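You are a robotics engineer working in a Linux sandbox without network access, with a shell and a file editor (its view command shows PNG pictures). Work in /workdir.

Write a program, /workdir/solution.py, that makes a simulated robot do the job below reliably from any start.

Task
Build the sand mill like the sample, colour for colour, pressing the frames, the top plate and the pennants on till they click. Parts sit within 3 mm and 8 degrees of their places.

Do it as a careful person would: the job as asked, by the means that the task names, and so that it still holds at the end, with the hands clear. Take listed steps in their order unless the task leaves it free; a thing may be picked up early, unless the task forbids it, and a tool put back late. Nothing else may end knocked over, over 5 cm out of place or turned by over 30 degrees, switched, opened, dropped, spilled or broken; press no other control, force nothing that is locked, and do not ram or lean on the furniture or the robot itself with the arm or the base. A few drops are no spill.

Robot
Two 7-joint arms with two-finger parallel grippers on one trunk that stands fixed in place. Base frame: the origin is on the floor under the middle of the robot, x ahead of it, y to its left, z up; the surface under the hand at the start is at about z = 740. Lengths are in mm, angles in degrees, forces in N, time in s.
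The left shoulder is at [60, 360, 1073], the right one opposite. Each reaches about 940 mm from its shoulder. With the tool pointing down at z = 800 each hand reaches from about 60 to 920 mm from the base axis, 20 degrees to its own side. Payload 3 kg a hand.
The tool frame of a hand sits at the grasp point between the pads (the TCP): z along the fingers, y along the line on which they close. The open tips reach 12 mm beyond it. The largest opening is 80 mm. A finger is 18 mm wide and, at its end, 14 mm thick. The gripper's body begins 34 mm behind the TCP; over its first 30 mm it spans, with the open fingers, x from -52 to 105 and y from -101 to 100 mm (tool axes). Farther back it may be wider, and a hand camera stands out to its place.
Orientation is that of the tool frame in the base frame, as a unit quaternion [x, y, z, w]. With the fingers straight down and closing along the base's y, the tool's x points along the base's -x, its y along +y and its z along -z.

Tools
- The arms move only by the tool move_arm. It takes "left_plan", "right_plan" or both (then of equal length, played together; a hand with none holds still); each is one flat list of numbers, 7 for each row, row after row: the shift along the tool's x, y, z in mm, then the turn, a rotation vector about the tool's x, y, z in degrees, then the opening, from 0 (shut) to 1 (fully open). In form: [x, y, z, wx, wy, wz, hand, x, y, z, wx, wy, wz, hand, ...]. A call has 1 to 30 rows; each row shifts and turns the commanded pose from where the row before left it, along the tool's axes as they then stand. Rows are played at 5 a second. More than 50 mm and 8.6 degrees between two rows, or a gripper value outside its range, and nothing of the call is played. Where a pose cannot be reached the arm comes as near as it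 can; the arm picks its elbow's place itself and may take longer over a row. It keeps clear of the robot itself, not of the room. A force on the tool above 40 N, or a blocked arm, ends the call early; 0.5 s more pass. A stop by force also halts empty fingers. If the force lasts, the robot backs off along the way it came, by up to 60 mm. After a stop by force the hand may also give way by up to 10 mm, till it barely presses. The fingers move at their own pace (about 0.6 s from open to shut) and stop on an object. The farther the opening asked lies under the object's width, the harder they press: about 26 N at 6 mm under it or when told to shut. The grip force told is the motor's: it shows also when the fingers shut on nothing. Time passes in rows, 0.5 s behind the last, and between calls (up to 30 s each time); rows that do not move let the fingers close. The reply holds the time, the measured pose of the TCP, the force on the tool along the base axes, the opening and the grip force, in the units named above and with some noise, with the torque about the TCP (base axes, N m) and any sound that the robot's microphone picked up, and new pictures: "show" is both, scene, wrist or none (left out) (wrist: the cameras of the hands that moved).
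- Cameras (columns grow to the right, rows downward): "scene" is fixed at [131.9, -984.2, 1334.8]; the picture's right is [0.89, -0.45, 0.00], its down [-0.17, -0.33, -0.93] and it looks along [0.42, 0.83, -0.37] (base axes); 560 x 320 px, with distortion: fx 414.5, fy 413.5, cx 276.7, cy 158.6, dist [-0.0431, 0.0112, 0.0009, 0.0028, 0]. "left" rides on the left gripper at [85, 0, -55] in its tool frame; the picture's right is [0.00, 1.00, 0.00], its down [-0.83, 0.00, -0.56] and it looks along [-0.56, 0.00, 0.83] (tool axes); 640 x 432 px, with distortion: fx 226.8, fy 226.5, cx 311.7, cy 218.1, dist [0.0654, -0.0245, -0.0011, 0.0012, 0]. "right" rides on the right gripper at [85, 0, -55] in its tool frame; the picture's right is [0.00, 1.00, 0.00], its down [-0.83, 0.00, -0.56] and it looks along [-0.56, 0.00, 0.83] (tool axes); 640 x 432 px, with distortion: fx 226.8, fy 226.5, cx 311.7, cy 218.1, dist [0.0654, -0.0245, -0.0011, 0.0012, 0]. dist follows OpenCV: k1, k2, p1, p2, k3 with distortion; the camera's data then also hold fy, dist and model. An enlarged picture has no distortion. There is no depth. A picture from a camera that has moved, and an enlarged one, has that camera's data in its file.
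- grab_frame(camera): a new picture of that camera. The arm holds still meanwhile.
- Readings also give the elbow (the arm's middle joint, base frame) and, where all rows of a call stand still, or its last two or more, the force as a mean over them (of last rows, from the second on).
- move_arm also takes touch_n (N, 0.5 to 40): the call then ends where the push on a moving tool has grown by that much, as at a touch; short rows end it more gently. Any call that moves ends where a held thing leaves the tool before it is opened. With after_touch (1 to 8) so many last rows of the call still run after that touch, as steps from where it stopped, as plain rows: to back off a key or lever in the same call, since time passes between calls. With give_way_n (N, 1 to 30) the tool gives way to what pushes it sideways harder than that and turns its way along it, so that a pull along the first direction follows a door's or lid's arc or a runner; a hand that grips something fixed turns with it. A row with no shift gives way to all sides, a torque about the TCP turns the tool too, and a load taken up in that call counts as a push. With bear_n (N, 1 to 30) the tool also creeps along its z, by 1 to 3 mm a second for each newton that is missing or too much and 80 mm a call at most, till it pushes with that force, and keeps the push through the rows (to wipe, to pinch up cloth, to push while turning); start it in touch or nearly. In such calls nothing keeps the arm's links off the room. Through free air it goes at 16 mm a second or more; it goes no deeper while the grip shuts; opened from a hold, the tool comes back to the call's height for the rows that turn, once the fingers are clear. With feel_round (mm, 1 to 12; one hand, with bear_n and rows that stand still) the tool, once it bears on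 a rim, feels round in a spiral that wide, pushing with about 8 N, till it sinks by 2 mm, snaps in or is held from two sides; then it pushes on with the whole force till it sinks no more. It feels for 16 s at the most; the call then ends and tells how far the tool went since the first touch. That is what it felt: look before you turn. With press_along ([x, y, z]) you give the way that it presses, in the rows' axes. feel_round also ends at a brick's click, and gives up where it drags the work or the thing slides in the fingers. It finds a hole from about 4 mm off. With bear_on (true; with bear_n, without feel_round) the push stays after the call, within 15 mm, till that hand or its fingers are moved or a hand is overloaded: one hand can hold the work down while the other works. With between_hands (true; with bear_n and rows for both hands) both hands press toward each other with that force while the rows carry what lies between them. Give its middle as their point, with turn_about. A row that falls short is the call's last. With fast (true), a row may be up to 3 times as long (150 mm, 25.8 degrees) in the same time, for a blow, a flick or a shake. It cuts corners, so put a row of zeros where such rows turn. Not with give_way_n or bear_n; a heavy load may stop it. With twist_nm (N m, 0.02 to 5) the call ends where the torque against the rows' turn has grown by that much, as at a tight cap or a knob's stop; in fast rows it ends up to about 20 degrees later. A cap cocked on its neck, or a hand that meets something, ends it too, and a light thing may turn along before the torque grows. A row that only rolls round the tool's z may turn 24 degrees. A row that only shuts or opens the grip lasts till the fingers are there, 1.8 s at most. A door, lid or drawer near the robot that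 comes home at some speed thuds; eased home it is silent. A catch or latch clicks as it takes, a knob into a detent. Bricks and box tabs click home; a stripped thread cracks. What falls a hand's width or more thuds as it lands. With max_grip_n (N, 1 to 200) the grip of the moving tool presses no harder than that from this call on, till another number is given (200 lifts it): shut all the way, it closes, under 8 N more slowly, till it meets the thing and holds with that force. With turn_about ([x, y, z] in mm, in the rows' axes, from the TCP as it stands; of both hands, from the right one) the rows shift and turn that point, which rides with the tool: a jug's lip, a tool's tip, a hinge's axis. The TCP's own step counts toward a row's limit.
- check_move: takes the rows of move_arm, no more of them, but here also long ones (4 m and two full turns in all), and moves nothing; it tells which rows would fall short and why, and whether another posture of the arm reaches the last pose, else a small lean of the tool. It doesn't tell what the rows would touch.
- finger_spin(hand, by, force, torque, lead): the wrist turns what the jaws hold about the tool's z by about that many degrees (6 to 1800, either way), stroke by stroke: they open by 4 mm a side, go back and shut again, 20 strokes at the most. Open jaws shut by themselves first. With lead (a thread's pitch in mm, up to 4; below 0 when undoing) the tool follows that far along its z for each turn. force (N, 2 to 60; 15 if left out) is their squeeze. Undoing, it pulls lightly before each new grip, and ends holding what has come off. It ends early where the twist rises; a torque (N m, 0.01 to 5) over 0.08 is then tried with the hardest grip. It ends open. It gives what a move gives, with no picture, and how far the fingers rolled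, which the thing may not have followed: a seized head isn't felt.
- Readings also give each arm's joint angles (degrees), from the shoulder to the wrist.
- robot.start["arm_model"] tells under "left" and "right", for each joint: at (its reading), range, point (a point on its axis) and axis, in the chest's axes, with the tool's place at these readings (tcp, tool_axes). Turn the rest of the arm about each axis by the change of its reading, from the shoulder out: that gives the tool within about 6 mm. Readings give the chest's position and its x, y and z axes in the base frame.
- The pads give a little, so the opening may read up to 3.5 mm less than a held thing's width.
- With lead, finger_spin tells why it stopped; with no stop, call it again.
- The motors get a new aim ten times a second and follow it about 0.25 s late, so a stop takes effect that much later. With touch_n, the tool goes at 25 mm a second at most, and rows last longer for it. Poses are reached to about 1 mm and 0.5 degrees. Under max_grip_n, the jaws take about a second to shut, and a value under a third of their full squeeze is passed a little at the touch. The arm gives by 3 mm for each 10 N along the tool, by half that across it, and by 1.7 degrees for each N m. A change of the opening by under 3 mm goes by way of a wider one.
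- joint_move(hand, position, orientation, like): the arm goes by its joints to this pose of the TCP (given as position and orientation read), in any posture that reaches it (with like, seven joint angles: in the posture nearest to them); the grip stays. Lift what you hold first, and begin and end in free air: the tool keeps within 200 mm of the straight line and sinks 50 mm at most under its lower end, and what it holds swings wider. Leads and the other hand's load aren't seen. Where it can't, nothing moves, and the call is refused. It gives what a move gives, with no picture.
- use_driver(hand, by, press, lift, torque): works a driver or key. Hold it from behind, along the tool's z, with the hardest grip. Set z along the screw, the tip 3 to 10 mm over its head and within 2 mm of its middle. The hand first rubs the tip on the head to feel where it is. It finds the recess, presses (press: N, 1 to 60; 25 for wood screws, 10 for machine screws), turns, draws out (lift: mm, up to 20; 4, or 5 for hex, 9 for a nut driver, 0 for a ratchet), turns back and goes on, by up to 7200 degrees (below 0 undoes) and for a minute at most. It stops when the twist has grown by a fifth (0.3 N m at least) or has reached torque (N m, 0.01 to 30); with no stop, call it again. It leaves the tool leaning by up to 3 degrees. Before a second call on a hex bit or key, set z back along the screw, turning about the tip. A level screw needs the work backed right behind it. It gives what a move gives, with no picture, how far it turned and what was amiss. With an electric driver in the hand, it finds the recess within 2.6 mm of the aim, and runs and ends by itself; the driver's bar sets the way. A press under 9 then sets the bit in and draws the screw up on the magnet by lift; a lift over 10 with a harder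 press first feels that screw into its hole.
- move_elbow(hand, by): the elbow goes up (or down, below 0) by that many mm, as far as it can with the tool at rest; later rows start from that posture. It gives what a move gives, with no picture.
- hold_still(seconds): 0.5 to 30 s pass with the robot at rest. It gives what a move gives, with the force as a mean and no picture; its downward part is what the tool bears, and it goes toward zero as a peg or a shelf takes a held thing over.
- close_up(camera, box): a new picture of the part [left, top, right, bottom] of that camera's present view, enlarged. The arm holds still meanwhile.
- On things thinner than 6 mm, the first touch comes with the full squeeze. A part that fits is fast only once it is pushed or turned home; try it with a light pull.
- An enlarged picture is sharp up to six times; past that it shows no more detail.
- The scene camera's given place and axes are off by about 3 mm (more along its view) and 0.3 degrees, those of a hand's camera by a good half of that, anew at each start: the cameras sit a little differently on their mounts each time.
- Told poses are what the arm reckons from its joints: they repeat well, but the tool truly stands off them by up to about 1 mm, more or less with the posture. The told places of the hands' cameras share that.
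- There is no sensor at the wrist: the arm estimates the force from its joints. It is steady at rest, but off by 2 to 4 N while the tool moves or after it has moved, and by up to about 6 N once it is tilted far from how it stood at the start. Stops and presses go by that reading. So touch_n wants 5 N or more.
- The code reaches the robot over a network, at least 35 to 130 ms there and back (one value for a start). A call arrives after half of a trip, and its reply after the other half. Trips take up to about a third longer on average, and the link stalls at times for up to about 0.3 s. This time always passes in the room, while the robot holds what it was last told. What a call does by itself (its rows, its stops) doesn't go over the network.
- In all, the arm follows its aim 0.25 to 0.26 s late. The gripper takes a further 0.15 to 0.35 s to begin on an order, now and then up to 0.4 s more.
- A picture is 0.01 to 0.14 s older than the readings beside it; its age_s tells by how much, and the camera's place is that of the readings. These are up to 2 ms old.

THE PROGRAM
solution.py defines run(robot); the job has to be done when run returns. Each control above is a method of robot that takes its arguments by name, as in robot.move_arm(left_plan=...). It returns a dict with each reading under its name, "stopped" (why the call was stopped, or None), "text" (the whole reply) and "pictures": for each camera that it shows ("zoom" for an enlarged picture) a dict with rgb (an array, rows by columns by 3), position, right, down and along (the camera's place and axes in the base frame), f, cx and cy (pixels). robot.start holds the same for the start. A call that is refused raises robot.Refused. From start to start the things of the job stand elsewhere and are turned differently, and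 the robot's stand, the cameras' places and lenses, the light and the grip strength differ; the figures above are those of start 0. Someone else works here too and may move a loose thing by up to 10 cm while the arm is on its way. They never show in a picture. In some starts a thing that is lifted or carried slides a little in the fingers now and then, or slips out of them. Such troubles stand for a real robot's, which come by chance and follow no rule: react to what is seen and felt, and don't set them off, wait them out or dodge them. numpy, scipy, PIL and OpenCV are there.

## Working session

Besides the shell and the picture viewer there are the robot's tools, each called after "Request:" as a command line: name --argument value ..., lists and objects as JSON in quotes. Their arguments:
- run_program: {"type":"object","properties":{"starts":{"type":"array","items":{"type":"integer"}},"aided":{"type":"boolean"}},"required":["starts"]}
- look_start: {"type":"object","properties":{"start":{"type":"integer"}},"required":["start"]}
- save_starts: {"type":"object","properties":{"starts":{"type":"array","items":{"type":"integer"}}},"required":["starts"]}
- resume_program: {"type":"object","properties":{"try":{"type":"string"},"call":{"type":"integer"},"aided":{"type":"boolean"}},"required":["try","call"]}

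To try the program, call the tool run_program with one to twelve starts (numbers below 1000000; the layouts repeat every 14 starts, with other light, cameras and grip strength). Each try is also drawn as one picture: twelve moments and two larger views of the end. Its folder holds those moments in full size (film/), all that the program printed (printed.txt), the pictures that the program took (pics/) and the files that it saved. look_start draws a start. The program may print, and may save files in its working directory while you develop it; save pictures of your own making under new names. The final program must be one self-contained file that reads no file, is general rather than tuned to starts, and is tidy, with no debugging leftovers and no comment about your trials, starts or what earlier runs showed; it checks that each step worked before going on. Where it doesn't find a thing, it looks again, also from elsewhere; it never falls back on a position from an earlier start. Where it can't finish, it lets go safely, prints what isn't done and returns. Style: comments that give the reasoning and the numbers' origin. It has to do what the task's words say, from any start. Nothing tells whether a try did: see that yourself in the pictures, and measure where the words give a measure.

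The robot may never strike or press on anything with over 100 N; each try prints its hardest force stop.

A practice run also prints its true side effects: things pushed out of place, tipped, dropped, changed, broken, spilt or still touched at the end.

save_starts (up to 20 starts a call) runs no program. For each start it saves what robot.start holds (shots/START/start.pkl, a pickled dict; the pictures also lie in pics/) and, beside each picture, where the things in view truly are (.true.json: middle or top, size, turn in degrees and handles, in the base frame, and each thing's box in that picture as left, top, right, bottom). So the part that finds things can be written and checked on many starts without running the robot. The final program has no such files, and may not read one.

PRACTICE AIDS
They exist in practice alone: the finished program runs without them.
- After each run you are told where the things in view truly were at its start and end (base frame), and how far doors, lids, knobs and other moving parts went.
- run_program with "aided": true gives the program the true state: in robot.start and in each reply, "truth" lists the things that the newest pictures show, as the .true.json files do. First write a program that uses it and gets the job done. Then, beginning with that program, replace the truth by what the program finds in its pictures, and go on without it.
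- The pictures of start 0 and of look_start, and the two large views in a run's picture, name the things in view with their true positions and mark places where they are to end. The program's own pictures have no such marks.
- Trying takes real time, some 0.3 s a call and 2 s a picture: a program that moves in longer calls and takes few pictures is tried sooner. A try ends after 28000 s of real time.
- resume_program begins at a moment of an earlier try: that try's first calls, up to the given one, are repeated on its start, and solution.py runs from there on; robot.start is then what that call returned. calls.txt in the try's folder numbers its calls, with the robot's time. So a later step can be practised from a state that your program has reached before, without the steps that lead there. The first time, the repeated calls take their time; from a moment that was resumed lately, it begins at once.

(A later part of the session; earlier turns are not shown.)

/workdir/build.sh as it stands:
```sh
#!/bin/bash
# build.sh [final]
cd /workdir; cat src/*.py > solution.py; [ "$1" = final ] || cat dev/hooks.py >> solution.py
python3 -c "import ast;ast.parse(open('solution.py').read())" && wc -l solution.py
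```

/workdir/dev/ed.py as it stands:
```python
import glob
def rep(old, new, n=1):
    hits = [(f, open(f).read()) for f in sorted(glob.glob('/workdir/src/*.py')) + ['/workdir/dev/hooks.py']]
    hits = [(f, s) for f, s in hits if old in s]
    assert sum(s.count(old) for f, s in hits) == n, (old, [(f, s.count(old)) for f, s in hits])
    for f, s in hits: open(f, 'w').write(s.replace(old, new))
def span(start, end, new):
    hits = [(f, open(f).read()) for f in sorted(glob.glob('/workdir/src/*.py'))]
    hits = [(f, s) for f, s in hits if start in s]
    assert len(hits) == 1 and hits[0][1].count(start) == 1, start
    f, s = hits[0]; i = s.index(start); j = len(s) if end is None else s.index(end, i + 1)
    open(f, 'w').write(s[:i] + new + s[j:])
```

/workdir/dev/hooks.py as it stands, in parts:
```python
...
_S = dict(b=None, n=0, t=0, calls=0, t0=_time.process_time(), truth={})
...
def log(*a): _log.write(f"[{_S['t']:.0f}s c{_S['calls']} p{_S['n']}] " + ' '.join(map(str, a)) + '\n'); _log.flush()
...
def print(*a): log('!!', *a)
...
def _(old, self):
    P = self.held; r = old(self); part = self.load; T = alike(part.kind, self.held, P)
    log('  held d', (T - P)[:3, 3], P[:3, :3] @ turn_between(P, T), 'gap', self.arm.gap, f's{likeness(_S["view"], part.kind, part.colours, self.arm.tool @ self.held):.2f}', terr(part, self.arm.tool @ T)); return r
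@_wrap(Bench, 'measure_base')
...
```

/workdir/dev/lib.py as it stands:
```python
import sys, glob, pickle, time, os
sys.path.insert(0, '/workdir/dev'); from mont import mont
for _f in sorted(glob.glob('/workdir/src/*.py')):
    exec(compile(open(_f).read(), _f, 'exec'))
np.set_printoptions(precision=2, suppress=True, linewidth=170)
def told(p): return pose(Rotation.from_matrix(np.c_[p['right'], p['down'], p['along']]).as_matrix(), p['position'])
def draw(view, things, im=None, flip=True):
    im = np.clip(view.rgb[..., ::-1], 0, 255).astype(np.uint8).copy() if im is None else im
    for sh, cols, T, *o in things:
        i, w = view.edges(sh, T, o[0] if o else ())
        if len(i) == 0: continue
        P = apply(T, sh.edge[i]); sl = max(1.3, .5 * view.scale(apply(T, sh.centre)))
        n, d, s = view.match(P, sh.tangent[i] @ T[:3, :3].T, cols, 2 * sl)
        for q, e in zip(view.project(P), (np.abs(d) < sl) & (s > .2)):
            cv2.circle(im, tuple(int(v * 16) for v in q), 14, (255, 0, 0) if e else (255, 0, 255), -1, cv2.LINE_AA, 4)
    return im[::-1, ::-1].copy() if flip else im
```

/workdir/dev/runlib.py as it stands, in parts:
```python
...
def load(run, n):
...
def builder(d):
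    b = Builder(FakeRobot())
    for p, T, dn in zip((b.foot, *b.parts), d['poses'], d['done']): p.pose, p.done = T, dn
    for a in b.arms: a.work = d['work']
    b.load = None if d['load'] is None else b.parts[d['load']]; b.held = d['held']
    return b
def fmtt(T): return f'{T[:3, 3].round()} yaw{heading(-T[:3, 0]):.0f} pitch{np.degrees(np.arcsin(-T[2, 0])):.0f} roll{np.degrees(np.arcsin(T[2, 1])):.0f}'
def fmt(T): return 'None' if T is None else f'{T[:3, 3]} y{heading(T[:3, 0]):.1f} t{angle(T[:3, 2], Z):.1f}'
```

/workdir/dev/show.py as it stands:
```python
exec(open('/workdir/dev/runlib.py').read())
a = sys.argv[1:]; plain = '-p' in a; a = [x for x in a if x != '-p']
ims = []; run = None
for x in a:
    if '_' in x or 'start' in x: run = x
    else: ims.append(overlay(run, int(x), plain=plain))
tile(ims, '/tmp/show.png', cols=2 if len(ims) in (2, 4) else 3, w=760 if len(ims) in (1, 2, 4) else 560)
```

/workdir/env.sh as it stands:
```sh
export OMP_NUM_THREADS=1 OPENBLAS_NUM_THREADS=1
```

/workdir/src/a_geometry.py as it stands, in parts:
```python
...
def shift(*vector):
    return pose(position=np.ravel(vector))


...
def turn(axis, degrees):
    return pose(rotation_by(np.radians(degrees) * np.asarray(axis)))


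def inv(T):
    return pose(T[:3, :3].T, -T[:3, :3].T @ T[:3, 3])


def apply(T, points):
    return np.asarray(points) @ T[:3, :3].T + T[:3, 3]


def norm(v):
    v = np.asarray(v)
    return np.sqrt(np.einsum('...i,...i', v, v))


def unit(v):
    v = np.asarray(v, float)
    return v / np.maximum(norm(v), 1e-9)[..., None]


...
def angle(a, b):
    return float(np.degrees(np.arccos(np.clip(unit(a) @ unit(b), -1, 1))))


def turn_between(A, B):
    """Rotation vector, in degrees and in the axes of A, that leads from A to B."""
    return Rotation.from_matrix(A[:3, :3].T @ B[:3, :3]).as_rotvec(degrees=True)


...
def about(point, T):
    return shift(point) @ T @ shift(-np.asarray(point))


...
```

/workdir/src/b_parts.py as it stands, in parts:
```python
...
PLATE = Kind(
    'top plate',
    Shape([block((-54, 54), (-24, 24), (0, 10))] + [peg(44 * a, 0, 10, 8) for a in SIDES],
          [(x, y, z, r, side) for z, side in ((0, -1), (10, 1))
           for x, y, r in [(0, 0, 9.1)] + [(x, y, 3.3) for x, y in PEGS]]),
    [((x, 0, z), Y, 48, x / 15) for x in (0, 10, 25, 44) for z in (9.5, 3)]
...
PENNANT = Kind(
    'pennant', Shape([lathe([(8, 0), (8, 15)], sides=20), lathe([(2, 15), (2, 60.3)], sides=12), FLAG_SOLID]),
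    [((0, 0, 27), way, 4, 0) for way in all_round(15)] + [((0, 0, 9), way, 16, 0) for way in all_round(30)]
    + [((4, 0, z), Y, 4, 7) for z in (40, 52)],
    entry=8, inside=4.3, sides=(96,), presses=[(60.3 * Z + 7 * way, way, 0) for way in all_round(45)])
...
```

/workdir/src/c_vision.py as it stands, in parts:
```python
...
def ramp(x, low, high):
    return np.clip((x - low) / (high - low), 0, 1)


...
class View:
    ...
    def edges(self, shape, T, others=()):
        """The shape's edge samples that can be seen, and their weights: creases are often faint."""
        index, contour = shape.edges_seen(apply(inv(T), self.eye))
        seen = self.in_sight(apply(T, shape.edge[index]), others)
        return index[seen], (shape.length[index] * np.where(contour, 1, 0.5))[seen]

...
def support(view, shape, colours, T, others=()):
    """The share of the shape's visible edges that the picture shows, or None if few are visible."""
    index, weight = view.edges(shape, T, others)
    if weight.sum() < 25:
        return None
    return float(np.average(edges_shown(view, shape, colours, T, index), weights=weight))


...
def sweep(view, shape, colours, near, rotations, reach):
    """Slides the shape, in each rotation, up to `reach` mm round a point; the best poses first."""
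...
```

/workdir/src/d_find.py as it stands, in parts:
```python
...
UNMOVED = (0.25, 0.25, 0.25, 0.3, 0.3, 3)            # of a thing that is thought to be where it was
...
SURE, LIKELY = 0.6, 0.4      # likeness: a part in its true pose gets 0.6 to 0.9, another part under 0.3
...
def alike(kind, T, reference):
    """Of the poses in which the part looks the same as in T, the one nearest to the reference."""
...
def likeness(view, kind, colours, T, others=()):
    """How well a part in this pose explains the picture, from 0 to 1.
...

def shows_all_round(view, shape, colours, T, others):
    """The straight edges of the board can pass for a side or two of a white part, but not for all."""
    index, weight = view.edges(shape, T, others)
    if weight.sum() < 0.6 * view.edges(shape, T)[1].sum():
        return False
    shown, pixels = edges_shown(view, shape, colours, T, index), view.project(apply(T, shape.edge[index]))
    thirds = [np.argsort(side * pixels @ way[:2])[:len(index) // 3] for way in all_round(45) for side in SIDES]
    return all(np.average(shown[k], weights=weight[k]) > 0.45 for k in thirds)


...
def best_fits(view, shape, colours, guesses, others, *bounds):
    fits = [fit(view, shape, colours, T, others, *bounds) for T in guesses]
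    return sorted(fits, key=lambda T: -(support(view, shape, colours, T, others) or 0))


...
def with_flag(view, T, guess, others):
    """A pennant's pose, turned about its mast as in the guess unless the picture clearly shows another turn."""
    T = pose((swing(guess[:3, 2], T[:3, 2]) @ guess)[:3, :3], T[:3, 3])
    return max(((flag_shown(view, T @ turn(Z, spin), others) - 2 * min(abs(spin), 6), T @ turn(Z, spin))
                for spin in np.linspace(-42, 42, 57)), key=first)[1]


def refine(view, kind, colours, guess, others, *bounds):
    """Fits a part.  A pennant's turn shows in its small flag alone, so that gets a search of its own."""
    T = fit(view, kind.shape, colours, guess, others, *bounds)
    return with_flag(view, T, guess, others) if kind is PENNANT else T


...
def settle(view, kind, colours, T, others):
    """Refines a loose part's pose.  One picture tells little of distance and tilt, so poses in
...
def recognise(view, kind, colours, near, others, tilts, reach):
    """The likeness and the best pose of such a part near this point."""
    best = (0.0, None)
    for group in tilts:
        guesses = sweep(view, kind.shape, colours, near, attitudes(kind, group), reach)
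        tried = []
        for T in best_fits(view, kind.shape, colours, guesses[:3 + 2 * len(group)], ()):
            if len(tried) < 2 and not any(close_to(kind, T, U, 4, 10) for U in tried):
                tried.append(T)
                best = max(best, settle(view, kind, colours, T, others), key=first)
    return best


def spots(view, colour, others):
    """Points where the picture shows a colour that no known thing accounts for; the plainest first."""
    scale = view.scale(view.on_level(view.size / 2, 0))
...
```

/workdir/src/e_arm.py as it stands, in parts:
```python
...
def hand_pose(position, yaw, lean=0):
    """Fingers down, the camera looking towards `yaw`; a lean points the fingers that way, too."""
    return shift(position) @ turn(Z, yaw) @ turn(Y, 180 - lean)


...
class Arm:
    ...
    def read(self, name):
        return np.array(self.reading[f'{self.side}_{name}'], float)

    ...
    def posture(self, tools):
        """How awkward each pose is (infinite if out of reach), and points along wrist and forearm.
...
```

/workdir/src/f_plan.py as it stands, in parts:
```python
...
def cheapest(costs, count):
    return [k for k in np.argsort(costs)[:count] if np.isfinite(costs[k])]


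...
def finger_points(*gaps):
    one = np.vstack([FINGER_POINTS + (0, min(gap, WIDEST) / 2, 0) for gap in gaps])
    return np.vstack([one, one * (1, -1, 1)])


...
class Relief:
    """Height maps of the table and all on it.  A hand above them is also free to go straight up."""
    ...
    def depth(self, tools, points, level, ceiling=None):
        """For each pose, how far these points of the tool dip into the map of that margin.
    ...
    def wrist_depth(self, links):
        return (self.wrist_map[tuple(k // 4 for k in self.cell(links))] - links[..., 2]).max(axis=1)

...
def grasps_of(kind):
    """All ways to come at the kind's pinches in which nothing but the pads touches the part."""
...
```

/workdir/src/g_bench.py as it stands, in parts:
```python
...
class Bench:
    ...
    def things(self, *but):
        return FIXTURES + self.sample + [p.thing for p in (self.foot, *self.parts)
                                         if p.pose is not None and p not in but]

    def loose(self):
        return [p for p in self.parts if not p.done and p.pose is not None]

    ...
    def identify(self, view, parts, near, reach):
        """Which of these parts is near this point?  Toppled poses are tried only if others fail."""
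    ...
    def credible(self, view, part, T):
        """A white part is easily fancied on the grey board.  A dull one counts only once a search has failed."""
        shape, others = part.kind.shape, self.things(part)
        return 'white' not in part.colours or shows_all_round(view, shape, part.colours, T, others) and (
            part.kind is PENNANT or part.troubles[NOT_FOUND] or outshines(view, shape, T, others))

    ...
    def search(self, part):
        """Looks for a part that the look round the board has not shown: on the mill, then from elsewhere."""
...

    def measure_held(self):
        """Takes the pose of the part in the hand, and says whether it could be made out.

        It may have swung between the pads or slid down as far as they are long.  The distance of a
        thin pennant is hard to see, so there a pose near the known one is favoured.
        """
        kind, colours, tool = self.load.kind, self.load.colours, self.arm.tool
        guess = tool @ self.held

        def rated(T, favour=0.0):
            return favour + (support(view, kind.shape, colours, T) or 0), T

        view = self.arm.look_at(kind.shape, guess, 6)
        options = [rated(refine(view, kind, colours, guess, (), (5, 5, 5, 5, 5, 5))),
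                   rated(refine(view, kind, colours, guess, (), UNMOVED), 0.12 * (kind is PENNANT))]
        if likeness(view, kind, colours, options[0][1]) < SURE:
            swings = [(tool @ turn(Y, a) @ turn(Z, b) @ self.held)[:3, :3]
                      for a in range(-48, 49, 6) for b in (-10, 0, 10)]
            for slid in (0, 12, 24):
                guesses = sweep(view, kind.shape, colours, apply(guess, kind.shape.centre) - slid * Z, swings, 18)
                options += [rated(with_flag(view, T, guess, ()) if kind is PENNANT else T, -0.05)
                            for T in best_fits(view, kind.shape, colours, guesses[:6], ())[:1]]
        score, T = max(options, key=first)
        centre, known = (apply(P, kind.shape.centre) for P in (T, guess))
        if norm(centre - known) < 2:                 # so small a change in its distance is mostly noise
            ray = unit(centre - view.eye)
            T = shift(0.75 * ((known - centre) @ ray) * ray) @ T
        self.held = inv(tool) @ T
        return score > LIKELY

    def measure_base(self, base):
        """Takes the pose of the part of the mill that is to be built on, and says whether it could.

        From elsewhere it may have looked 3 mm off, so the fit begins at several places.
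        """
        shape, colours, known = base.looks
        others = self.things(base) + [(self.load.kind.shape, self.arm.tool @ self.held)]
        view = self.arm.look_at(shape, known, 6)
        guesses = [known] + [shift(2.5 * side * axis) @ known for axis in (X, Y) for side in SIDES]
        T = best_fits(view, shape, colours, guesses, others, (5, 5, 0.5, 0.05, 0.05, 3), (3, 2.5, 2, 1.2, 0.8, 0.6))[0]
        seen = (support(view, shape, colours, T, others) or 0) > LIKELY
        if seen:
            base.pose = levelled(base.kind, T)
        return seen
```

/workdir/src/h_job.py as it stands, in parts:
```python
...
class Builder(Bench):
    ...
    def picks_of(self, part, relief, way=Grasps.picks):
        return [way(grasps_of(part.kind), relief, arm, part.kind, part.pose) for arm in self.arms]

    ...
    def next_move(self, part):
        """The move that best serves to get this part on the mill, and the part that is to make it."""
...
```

View /workdir/runs/040_start120/film.png

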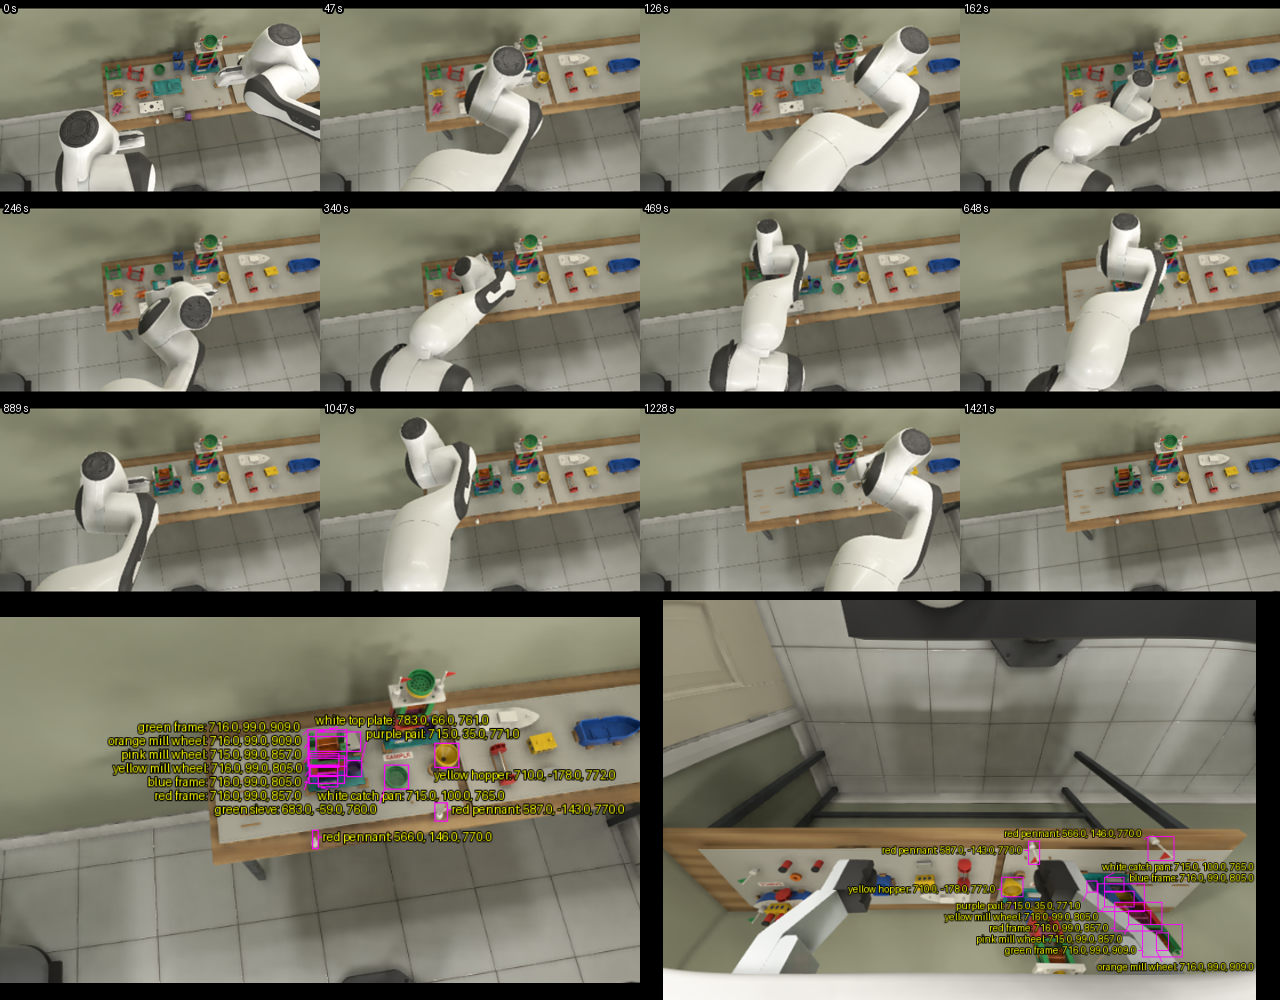

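```bash
cd /workdir && . ./env.sh && cat > /tmp/t8.py <<'E'
exec(open('/workdir/dev/runlib.py').read())
np.set_printoptions(precision=1, suppress=True, linewidth=200)
v, d = load('040_start120', 110); b = builder(d)
part = b.parts[8]; print(part, fmt(part.pose))
for p in b.loose(): print('  ', p, fmt(p.pose))
relief = Relief(b.things(part)); g = grasps_of(part.kind)
for arm, (tools, cost, slides) in zip(b.arms, b.picks_of(part, relief)):
    c = cost + g.dislikes
    for k in cheapest(c.ravel(), 12):
        i, j = np.unravel_index(k, c.shape); print(arm.side, '%.1f' % c[i, j], g.widths[j], slides[i, j], fmtt(tools[i, j]))
arm = b.arms[0]
for yaw in (0, 180):
  for pitch in (-50, -40, -30, -20, -10, 10, 20, 30, 40, 50):
    T = hand_pose((-68.5, -70, 12), yaw, pitch)
    strain, links = arm.posture(T[None])
    print(yaw, pitch, 'strain', strain, 'wrist', relief.wrist_depth(links[:, :-2]), relief.wrist_depth(links), 'body', [relief.depth(T[None], arm.body, l)[0].round(1) for l in (0, 1, 2)], 'fing', [relief.depth(T[None], finger_points(49, 55), l)[0].round(1) for l in (0, 1)])
E
python3 /tmp/t8.py; python3 dev/show.py 040_start120 111 112 113 114 138 139
```

```text
white top plate [-24.6 -69.9  -0.2] y-0.9 t0.0
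   white top plate [-24.6 -69.9  -0.2] y-0.9 t0.0
   yellow hopper [256.6  -5.4   0.2] y-3.9 t0.0
   green sieve [137.7 -32.1   0.4] y-61.8 t0.0
   red pennant [ -70.4 -155.6  -11.9] y61.9 t0.0
   red pennant [ 218.  -133.5  -11.9] y53.5 t0.0
left 45.8 6 0.0 [-68. -75.  23.] yaw-84 pitch-5 roll0
right 45.7 6 0.0 [-68. -75.  23.] yaw-84 pitch-5 roll0
0 -50 strain [0.] wrist [-65.7] [-65.7] body [np.float64(153.6), np.float64(155.1), np.float64(158.1)] fing [np.float64(173.8), np.float64(175.3)]
0 -40 strain [0.] wrist [-97.6] [-97.6] body [np.float64(147.0), np.float64(148.7), np.float64(156.4)] fing [np.float64(171.0), np.float64(172.7)]
0 -30 strain [0.] wrist [50.7] [50.7] body [np.float64(145.6), np.float64(149.2), np.float64(152.6)] fing [np.float64(168.2), np.float64(171.0)]
0 -20 strain [0.] wrist [41.5] [41.5] body [np.float64(144.4), np.float64(145.9), np.float64(151.4)] fing [np.float64(163.7), np.float64(169.3)]
0 -10 strain [0.] wrist [30.2] [30.2] body [np.float64(138.2), np.float64(143.7), np.float64(148.7)] fing [np.float64(157.4), np.float64(167.6)]
0 10 strain [0.1] wrist [-103.2] [-103.2] body [np.float64(131.9), np.float64(139.3), np.float64(142.4)] fing [np.float64(12.9), np.float64(112.6)]
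0 20 strain [0.1] wrist [-127.2] [-118.3] body [np.float64(1.2), np.float64(109.4), np.float64(134.9)] fing [np.float64(13.9), np.float64(74.0)]
0 30 strain [0.2] wrist [-125.8] [-124.4] body [np.float64(-1.7), np.float64(3.4), np.float64(6.5)] fing [np.float64(14.4), np.float64(71.7)]
0 40 strain [0.5] wrist [-105.1] [-105.1] body [np.float64(13.2), np.float64(15.7), np.float64(19.6)] fing [np.float64(14.5), np.float64(69.2)]
0 50 strain [1.2] wrist [-79.6] [-79.6] body [np.float64(33.0), np.float64(34.5), np.float64(38.2)] fing [np.float64(14.1), np.float64(69.7)]
180 -50 strain [1.2] wrist [-79.6] [-79.6] body [np.float64(0.3), np.float64(0.8), np.float64(1.7)] fing [np.float64(14.1), np.float64(68.4)]
180 -40 strain [0.6] wrist [-105.1] [-105.1] body [np.float64(-11.4), np.float64(0.7), np.float64(3.7)] fing [np.float64(14.5), np.float64(70.3)]
180 -30 strain [0.4] wrist [-125.8] [-124.4] body [np.float64(-1.6), np.float64(-0.1), np.float64(6.5)] fing [np.float64(14.4), np.float64(71.7)]
180 -20 strain [0.6] wrist [-127.2] [-118.3] body [np.float64(1.2), np.float64(108.2), np.float64(134.9)] fing [np.float64(13.9), np.float64(74.0)]
180 -10 strain [1.5] wrist [-103.2] [-103.2] body [np.float64(131.9), np.float64(138.3), np.float64(142.4)] fing [np.float64(12.9), np.float64(112.6)]
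180 10 strain [inf] wrist [30.2] [30.2] body [np.float64(138.2), np.float64(143.7), np.float64(148.7)] fing [np.float64(157.4), np.float64(167.6)]
180 20 strain [inf] wrist [41.5] [41.5] body [np.float64(144.2), np.float64(145.7), np.float64(151.4)] fing [np.float64(163.7), np.float64(169.3)]
180 30 strain [inf] wrist [50.7] [50.7] body [np.float64(147.3), np.float64(148.9), np.float64(152.6)] fing [np.float64(168.2), np.float64(171.0)]
180 40 strain [inf] wrist [-97.6] [-97.6] body [np.float64(147.2), np.float64(148.7), np.float64(156.0)] fing [np.float64(171.0), np.float64(172.7)]
180 50 strain [inf] wrist [-65.7] [-65.7] body [np.float64(153.6), np.float64(155.1), np.float64(158.5)] fing [np.float64(173.8), np.float64(175.3)]
```

View /tmp/show.png

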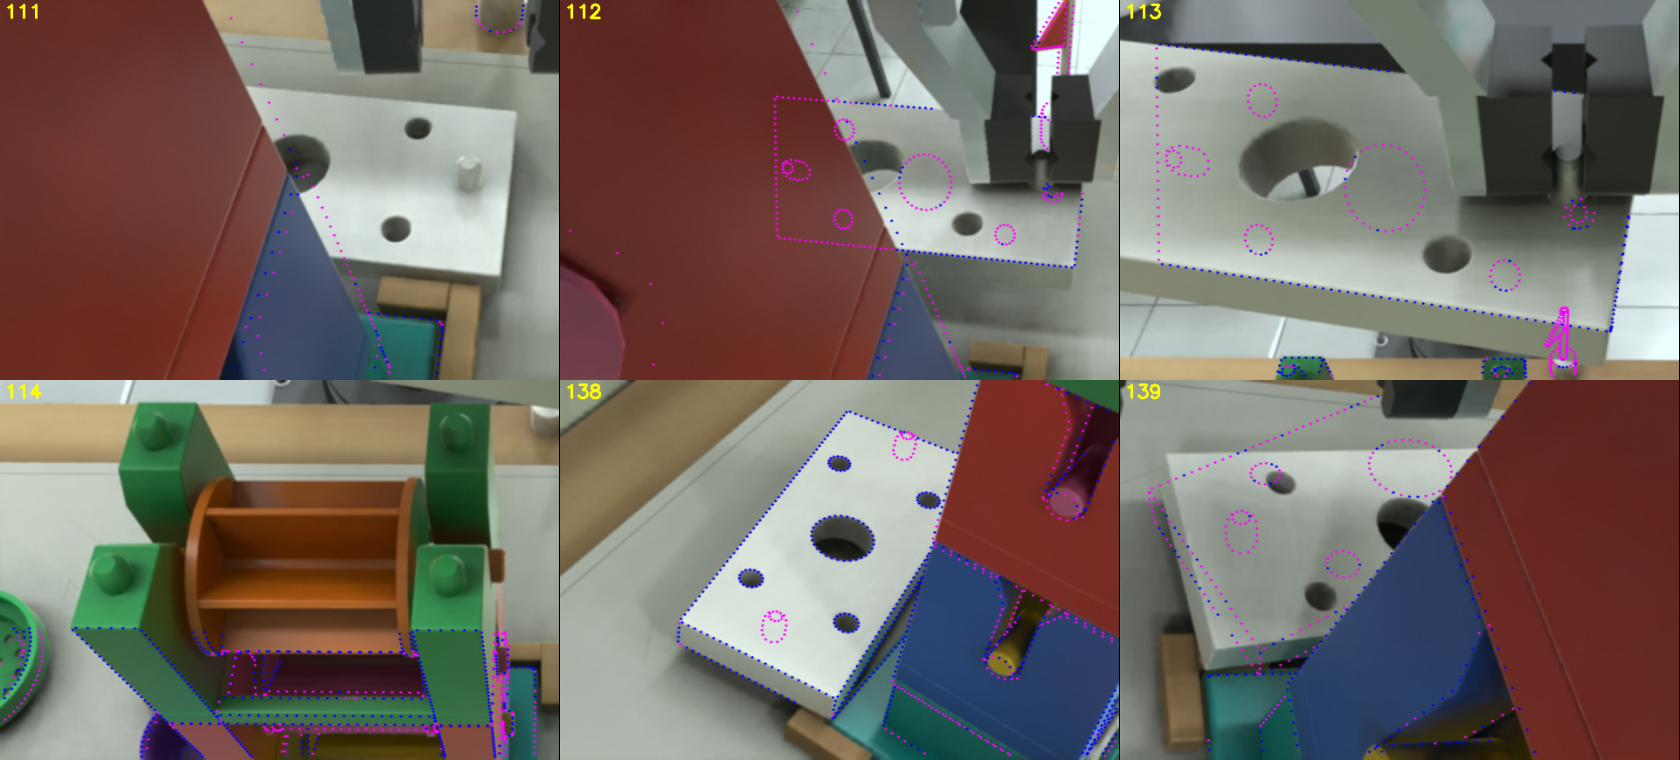

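```bash
cd /workdir && . ./env.sh && cat > /tmp/t9.py <<'E'
import re, glob, collections, numpy as np
D = collections.defaultdict(list)
for f in sorted(glob.glob('/workdir/runs/03[3-9]_*/log.txt') + glob.glob('/workdir/runs/04*/log.txt')):
    kind = None
    for l in open(f):
        m = re.search(r'MOVE \w+ (.*?) (seat|ASIDE)', l)
        if m: kind = m[1]
        m = re.search(r'p(\d+)\]\s+held d \[(.*?)\] \[(.*?)\] gap ([\d.-]+) s([\d.]+)', l)
        if m: D[kind].append((float(m[5]), f.split('/')[-2], int(m[1]), m[2], m[3], m[4]))
for k, v in D.items():
    print(k, len(v), np.percentile([x[0] for x in v], [1, 5, 25, 50, 90]).round(2))
    for x in sorted(v):
        if x[0] < 0.5 or np.linalg.norm(np.array(x[4].split(), float)) > 12 or np.linalg.norm(np.array(x[3].split(), float)) > 6: print('    ', x)
E
python3 /tmp/t9.py
```

```text
pan 135 [0.6  0.64 0.68 0.7  0.74]
pail 194 [0.56 0.61 0.65 0.69 0.75]
frame 390 [0.54 0.65 0.74 0.77 0.82]
     (0.48, '040_start120', 64, '-0.7 -0.4  0.1', ' 0.5 -0.4  0. ', '11.7')
     (0.76, '036_start87', 57, '18.3 -0.3 32.8', '-0.1  4.7  1.2', '46.8')
     (0.82, '034_start63', 49, ' -0.6 -10.8  -0.2', '12.7 -0.1 -0.3', '50.7')
     (0.84, '039_start105', 42, '-0.4 -3.5  5.2', ' 3.9 -0.4  0.1', '47.6')
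wheel 403 [0.52 0.62 0.74 0.76 0.83]
     (0.0, '036_start87', 83, '-0. -0. -0.', '-0.   0.  -1.3', '0.0')
     (0.0, '039_start109', 67, '-1.7 -1.6  0.9', '0.  0.8 1.8', '35.9')
     (0.35, '034_start63', 92, ' 0. -0. -0.', ' 0. -0.  0.', '75.1')
pennant 281 [0.18 0.64 0.75 0.79 0.85]
     (0.0, '039_start110', 111, '-6.5 -7.4  9.6', '6.1 1.1 3.6', '0.8')
     (0.18, '033_start56', 117, '-0.1  0.1 -0.1', ' 0.1 -0.  -0. ', '3.3')
     (0.18, '039_start113', 107, '0.1 0.1 0.1', '0. 0. 0.', '3.1')
     (0.18, '039_start113', 108, ' 0.1 -0.1  0.1', '0. 0. 0.', '3.1')
     (0.19, '039_start112', 112, '-0.1  0.1 -0.1', '-0.1 -0.   0. ', '3.1')
     (0.19, '039_start112', 113, '-0.  -0.1 -0.1', '-0.1  0.   0. ', '3.1')
     (0.22, '033_start56', 118, ' 0.1 -0.   0.8', '-0.   6.7  0. ', '3.3')
     (0.23, '034_start70', 109, '-2.   0.1  2.3', '-0.1 11.2  0. ', '3.1')
     (0.24, '034_start70', 110, '0.  0.1 0. ', '-0.1 -0.   0. ', '3.1')
     (0.27, '040_start124', 112, ' 0. -0.  0.', '-0. -0. -0.', '2.6')
     (0.73, '034_start73', 43, '-1.8 -0.1  0.7', ' -9.5   0.  -17. ', '3.0')
top plate 110 [0.4  0.75 0.78 0.79 0.83]
     (0.16, '040_start120', 112, '-35.4  -6.1  25. ', '  2.7 -44.2   7. ', '4.4')
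     (0.37, '040_start120', 113, '-2.5  0.3 -0.4', '-0.1 -3.2  3.2', '4.7')
     (0.78, '034_start68', 87, '-0.   0.1  6.2', '-0.1  0.2  0.3', '47.0')
hopper 103 [0.57 0.61 0.69 0.73 0.78]
sieve 108 [0.66 0.67 0.7  0.74 0.87]
```

```bash
cd /workdir && . ./env.sh && python3 - <<'E'
exec(open('dev/ed.py').read())
span('''    def measure_held(self):''', '''    def measure_base(''', '''    def measure_held(self):
        """Takes the pose of the part in the hand, and says whether it could be made out.

        It may have swung between the pads or slid down as far as they are long, but cannot have
        turned its gripped faces far from them.  The distance of a thin pennant is hard to see, so
        there a pose near the known one is favoured.
        """
        kind, colours, tool, others = self.load.kind, self.load.colours, self.arm.tool, self.things()
        guess = tool @ self.held

        def rated(T, favour=0.0):
            if kind is not PENNANT:
                favour -= ramp(angle((inv(tool) @ alike(kind, T, guess))[1, :3], self.held[1, :3]), 20, 50)
            return favour + (support(view, kind.shape, colours, T, others) or 0), T

        view = self.arm.look_at(kind.shape, guess, 6)
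        options = [rated(refine(view, kind, colours, guess, others, (5, 5, 5, 5, 5, 5))),
                   rated(refine(view, kind, colours, guess, others, UNMOVED), 0.12 * (kind is PENNANT))]
        if likeness(view, kind, colours, options[0][1], others) < SURE and mostly_seen(view, kind.shape, guess, others):
            swings = [(tool @ turn(Y, a) @ turn(Z, b) @ self.held)[:3, :3]
                      for a in range(-48, 49, 6) for b in (-10, 0, 10)]
            for slid in (0, 12, 24):
                guesses = sweep(view, kind.shape, colours, apply(guess, kind.shape.centre) - slid * Z, swings, 18)
                options += [rated(with_flag(view, T, guess, others) if kind is PENNANT else T, -0.05)
                            for T in best_fits(view, kind.shape, colours, guesses[:6], others)[:1]]
        score, T = max(options, key=first)
        if score <= LIKELY:
            return False
        centre, known = (apply(P, kind.shape.centre) for P in (T, guess))
        if norm(centre - known) < 2:                 # so small a change in its distance is mostly noise
            ray = unit(centre - view.eye)
            T = shift(0.75 * ((known - centre) @ ray) * ray) @ T
        self.held = inv(tool) @ T
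        return True

''')
rep('''def shows_all_round(view, shape, colours, T, others):
    """The straight edges of the board can pass for a side or two of a white part, but not for all."""
    index, weight = view.edges(shape, T, others)
    if weight.sum() < 0.6 * view.edges(shape, T)[1].sum():
        return False
''', '''def mostly_seen(view, shape, T, others):
    return view.edges(shape, T, others)[1].sum() > 0.6 * view.edges(shape, T)[1].sum()


def shows_all_round(view, shape, colours, T, others):
    """The straight edges of the board can pass for a side or two of a white part, but not for all."""
    if not mostly_seen(view, shape, T, others):
        return False
    index, weight = view.edges(shape, T, others)
''')
rep('''                tried.append(T)
                best = max(best, settle(view, kind, colours, T, others), key=first)
    return best
''', '''                tried.append(T)
                best = max(best, settle(view, kind, colours, T, others), key=first)
    if kind is PLATE and best[0] > LIKELY:           # turned over, it differs by no more than its two pegs
        over = best[1] @ about(5 * Z, turn(X, 180))
        best = max(best, settle(view, kind, colours, over, others), key=first)
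    return best
''')
rep("likeness(_S[\"view\"], part.kind, part.colours, self.arm.tool @ self.held)", "likeness(_S[\"view\"], part.kind, part.colours, self.arm.tool @ self.held, self.things())")
E
./build.sh; cat > /tmp/t10.py <<'E'
exec(open('/workdir/dev/runlib.py').read())
import time
np.set_printoptions(precision=1, suppress=True, linewidth=200)
class A:
    def __init__(s, v, tool): s.v, s.tool = v, tool
    def look_at(s, *a): return s.v
def held(run, n, H=None):
    v, d = load(run, n); b = builder(d); b.arm = A(v, d['tool'])
    if H is not None: b.held = H
    P = b.held; t = time.time(); r = b.measure_held(); T = alike(b.load.kind, b.held, P)
    print(run, n, b.load, r, (T - P)[:3, 3], P[:3, :3] @ turn_between(P, T), 's%.2f' % likeness(v, b.load.kind, b.load.colours, d['tool'] @ b.held, b.things()), '%.1fs' % (time.time() - t))
    return b.held
H = held('040_start120', 112); held('040_start120', 113, H)
for r, n in [('040_start120', 64), ('036_start87', 57), ('034_start63', 49), ('039_start105', 42), ('036_start87', 83), ('039_start109', 67), ('034_start63', 92), ('039_start110', 111), ('033_start56', 117), ('034_start70', 109), ('034_start73', 43), ('034_start68', 87)]: held(r, n)
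for n, near, reach in ((137, (-38, 64, 15), 35), (138, (-12, 66, 12), 12), (165, (-30, 63, 15), 35), (166, (1, 65, 12), 12), (103, (1, -76, 15), 35), (104, (-24, -70, 9), 12)):
    v, d = load('040_start120', n); b = builder(d); part = b.parts[8]; part.pose = None
    s, T, _ = b.identify(v, [part], np.array(near, float), reach); print(n, '%.2f' % s, fmt(T), b.credible(v, part, T))
E
python3 /tmp/t10.py
```

```text
2474 solution.py
040_start120 112 white top plate True [-6.4 -0.9  0.7] [-1.2  2.8  6.5] s0.37 0.2s
040_start120 113 white top plate True [ 1.4  0.1 -0. ] [ 1.5 -8.4  4.1] s0.83 0.9s
040_start120 64 blue frame True [-0.7 -0.4  0.1] [ 0.5 -0.4  0. ] s0.53 0.2s
036_start87 57 blue frame True [18.3 -0.3 32.8] [-0.1  4.7  1.2] s0.76 0.8s
034_start63 49 red frame True [ -0.6 -10.8  -0.2] [12.7 -0.1 -0.3] s0.82 1.1s
039_start105 42 red frame True [-0.4 -3.5  5.2] [ 3.9 -0.4  0.1] s0.84 0.1s
036_start87 83 orange wheel False [0. 0. 0.] [0. 0. 0.] s0.00 0.4s
039_start109 67 orange wheel False [0. 0. 0.] [0. 0. 0.] s0.00 0.4s
034_start63 92 pink wheel True [ 0. -0. -0.] [ 0. -0.  0.] s0.35 1.1s
039_start110 111 red pennant True [-6.5 -7.4  9.6] [6.1 1.1 3.6] s0.00 0.8s
033_start56 117 red pennant True [-0.1  0.1 -0.1] [ 0.1 -0.  -0. ] s0.18 1.1s
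034_start70 109 red pennant True [-2.   0.1  2.3] [-0.1 11.2  0. ] s0.23 1.2s
034_start73 43 red pennant True [-1.8 -0.1  0.7] [ -9.5   0.  -17. ] s0.73 0.3s
034_start68 87 white top plate True [-0.   0.1  6.2] [-0.1  0.2  0.3] s0.78 1.6sTraceback (most recent call last):
  File "/tmp/t10.py", line 17, in <module>
    s, T, _ = b.identify(v, [part], np.array(near, float), reach); print(n, '%.2f' % s, fmt(T), b.credible(v, part, T))
                                                                                                ~~~~~~~~~~^^^^^^^^^^^^
  File "/workdir/src/g_bench.py", line 202, in credible
    return 'white' not in part.colours or shows_all_round(view, shape, part.colours, T, others) and (
                                          ~~~~~~~~~~~~~~~^^^^^^^^^^^^^^^^^^^^^^^^^^^^^^^^^^^^^^
  File "/workdir/src/d_find.py", line 129, in shows_all_round
    if not mostly_seen(view, shape, T, others):
           ~~~~~~~~~~~^^^^^^^^^^^^^^^^^^^^^^^^
  File "/workdir/src/d_find.py", line 124, in mostly_seen
    return view.edges(shape, T, others)[1].sum() > 0.6 * view.edges(shape, T)[1].sum()
           ~~~~~~~~~~^^^^^^^^^^^^^^^^^^
  File "/workdir/src/c_vision.py", line 116, in edges
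    index, contour = shape.edges_seen(apply(inv(T), self.eye))
                                            ~~~^^^
  File "/workdir/src/a_geometry.py", line 51, in inv
    return pose(T[:3, :3].T, -T[:3, :3].T @ T[:3, 3])
                ~^^^^^^^^
TypeError: 'NoneType' object is not subscriptable
```

```bash
cd /workdir && . ./env.sh && cat > /tmp/t11.py <<'E'
exec(open('/workdir/dev/runlib.py').read())
import time
np.set_printoptions(precision=1, suppress=True, linewidth=200)
for n, near, reach in ((138, (-12, 66, 12), 12), (166, (1, 65, 12), 12), (104, (-24, -70, 9), 12)):
    v, d = load('040_start120', n); b = builder(d); part = b.parts[8]; part.pose = None
    s, T, _ = b.identify(v, [part], np.array(near, float), reach); print(n, '%.2f' % s, fmt(T), b.credible(v, part, T))
    part.pose = T
    b.use = lambda arm: setattr(b, 'arm', arm)
    for a in b.arms:
        rest = a.work @ a.rest; a.reading[f'{a.side}_position'] = rest[:3, 3]; a.reading[f'{a.side}_orientation'] = Rotation.from_matrix(rest[:3, :3]).as_quat(); a.aim = a.tool
    t = time.time()
    try:
        p, m = b.next_move(part); print('  ', p, m.seats, '%.1f' % m.cost, m.width, m.slide, fmtt(m.pick), '->', fmtt(m.put), fmt(m.put @ m.held), '%.0fs' % (time.time() - t))
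    except Trouble as e: print('  ', e)
E
python3 /tmp/t11.py; ls dev
```

```text
138 0.92 [-16.2  64.5  18.6] y7.2 t179.9 True
   no grasp is within reach
166 0.89 [-3.5 62.5 18.7] y4.9 t179.8 True
   no grasp is within reach
104 0.92 [-24.6 -69.9  -0.2] y-0.9 t0.0 True
   white top plate True 56.8 6 0.0 [-68. -75.  23.] yaw-84 pitch-5 roll0 -> [-65.   1. 203.] yaw-90 pitch-0 roll0 [-21.4   0.6 180. ] y179.9 t0.0 8s
base.py
bias.py
e1.py
e2.py
e3.py
e4.py
e5.py
early.py
ed.py
ehead.py
evset.py
final.py
fing.py
fing2.py
flagev.py
flags.pkl
flagset.py
flagshow.py
footfit.py
heldev.py
heldstat.py
hooks.py
joints.py
kin.py
layouts.py
lg.sh
lib.py
mc.py
measure.py
miss.sh
mkset.py
mont.py
ortho.py
plan2.sh
rbuild.sh
refit.py
refit2.py
refit3.py
runlib.py
set.pkl
show.py
showset.py
sim.py
sum.sh
t.py
tfind.py
tplan.py
tzoom.py
whiteev.py
whiteset.py
x1.py
xbuild.sh
xhead.py
```

```bash
cd /workdir && cat dev/mc.py; cat dev/sim.py | head -60
```

```text
exec(open('/workdir/dev/sim.py').read())
import time
np.set_printoptions(precision=0, suppress=True)
seed,N=int(sys.argv[1]),int(sys.argv[2]); rng=np.random.default_rng(seed)
ds=[load(r,40)[1] for r in ('031_start53','031_start55','031_start43','031_start46')]
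res=[]
for it in range(N):
    w=rng.integers(4); d=dict(ds[w]); k=rng.integers(13); parts=mill_parts()
    d['poses']=[p.design if i<=k else None for i,p in enumerate(parts)]; d['done']=[i<=k for i in range(14)]; d['load']=None
    b=builder(d); p=b.parts[k]; b.use=lambda a: setattr(b,'arm',a)
    for a in b.arms: a.reading[a.side+'_position']=(a.work@a.rest)[:3,3]; a.aim=a.tool
    relief=Relief(b.things()); relief.fill=cv2.morphologyEx(relief.tops,cv2.MORPH_CLOSE,disc(2))
    while True:
        xy=rng.normal((-20,20),(90,70))
        if not (-150<xy[1]<165 and -280<xy[0]<300): continue
        T=drop(p.kind,pose(Rotation.random(random_state=rng).as_matrix(),(*xy,100)),relief,rng,900)
        if gap_below(p.kind,T)<6: break
    p.pose=T; t=time.time()
    c=b.pick_cost(p,relief); c2=np.nan
    ok=True
    if c>25:
        c2=least_cost(p.kind,b.picks_of(p,relief,Grasps.skewed_picks))
        try: m=b.next_move(p)[1]
        except Trouble: ok=False
        print(it,'w',w,p,'centre',apply(T,p.kind.shape.centre),'z',(T[:3,2]*10),'x',T[:3,0]*10,'pick %.0f skew %.0f'%(c,c2),'OK %.0f'%m.cost if ok else 'NONE','%.0fs'%(time.time()-t),flush=True)
    res.append((ok,w,k,T))
print(np.mean([r[0] for r in res])); pickle.dump(res,open(f'/tmp/mc{seed}.pkl','wb'))
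"""kinematic stand-in for the robot, to try the planner offline"""
exec(open('/workdir/dev/runlib.py').read())
COM = {FRAME:(0,0,24), WHEEL:(0,0,0), PLATE:(0,0,5), PAN:(0,0,5), PAIL:(0,0,12), HOPPER:(0,0,24), SIEVE:(0,0,6), PENNANT:(1,0,17)}
def drop(kind, T, relief=None, rng=np.random.default_rng(0), n=400):
    """crude quasi-static settling on the height map"""
    P = kind.shape.points[::3] - COM[kind]; c = apply(T, COM[kind]); R = T[:3,:3]
    def h(R, c):
        Q = P @ R.T + c * (1,1,0); f = floor_z(Q)
        if relief is not None: f = np.maximum(f, relief.fill[relief.cell(Q)])
        return (f - Q[:,2]).max()
    z = h(R, c)
    for k in range(n):
        s = rng.choice([.004,.02,.06]); R2 = rotation_by(rng.normal(0, s, 3) * (1,1,.2)) @ R; c2 = c + rng.normal(0, 25*s, 3); z2 = h(R2, c2)
        if z2 + .08 * norm((c2-c)[:2]) < z: R, c, z = R2, c2, z2
    return pose(R, np.r_[c[:2], z] - R @ COM[kind])
class Sim(Builder):
    verbose = True
    def __init__(s, d):
        super().__init__(FakeRobot()); s.rows = 0; s.moves = []
        for p, T, dn in zip((s.foot, *s.parts), d['poses'], d['done']): p.pose, p.done = T, dn
        for a in s.arms:
            a.work = d['work']; a.play = functools.partial(s.play, a); a.wait = lambda t: None; s.play(a, [a.rest])
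        s.arm = s.arms[0]
    def play(s, a, poses, **o):
        T = a.aim = poses[-1]; B = a.work @ T; s.rows += len(poses) + 3
        a.reading[a.side+'_position'] = B[:3,3]; a.reading[a.side+'_orientation'] = Rotation.from_matrix(B[:3,:3]).as_quat()
        a.reading[a.side+'_finger_gap'] = max(a.opening, s.w - .5) if s.load and a is s.arm else a.opening
    def measure(s, part):
        if s.fresh: part.pose = drop(part.kind, part.pose)
        s.fresh = True
    def measure_held(s): pass
    def measure_base(s, b): pass
    def look_round(s, *a): pass
    def check(s, part): part.pose = part.place
    def search(s, part): raise Trouble('not found')
    def lower(s, kind, target): s.arm.go(target); s.arm.clicks += kind.clicks; return True
    def carry_out(s, part, m):
        s.w = m.width; s.fresh = False; s.moves.append((part, m))
        if s.verbose and (s.verbose > 1 or not m.seats or m.cost > 8): print(f'  {time.process_time():.0f}s', part, 'seat' if m.seats else 'ASIDE', m.arm.side, 'c%.1f w%.0f s%.0f' % (m.cost, m.width, m.slide), fmtt(m.pick), '->', fmtt(m.put))
        super().carry_out(part, m)
def layout(run):
    import re
    run = sorted(glob.glob(f'/workdir/runs/{run}'))[0]
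    n = int(re.search(r'p(\d+)\] MOVE', open(run + '/log.txt').read())[1])
    return pickle.load(open(f'{run}/v{n+1:03d}.pkl', 'rb'))
def truth_layout(s):
    import json
    T = {}
    for f in glob.glob(f'/workdir/shots/{s}/pics/*.true.json'):
        d = json.load(open(f)); d = d if isinstance(d, list) else d['things']
        for t in d: T[(t['name'], tuple(t['centre']))] = t
    S = [t for t in T.values() if t['name'] == 'sample mill'][0]
    W = shift(*S['centre'][:2], 752) @ turn(Z, S['yaw']) @ shift(-190, -78, 0); poses = [pose()]; ts = list(T.values())
    for p in mill_parts()[1:]:
        t = [t for t in ts if t['name'].startswith(p.colours[-1]) and t['name'].endswith(p.kind.name)][0]; ts.remove(t)
        c = apply(inv(W), t['centre']); R = turn(Z, t['yaw'] - S['yaw'])
        if p.kind is not WHEEL and t['tilt'] > 3:
            R = turn(X, -t['tilt'] * np.sign(c[1])) @ R if t['tilt'] < 45 else R @ turn(X, t['tilt'])
        P = shift(c) @ R @ shift(-p.kind.shape.centre); poses.append(raised(P, -gap_below(p.kind, P)))
    return dict(poses=poses, done=[True] + [False] * 13, work=W)
```

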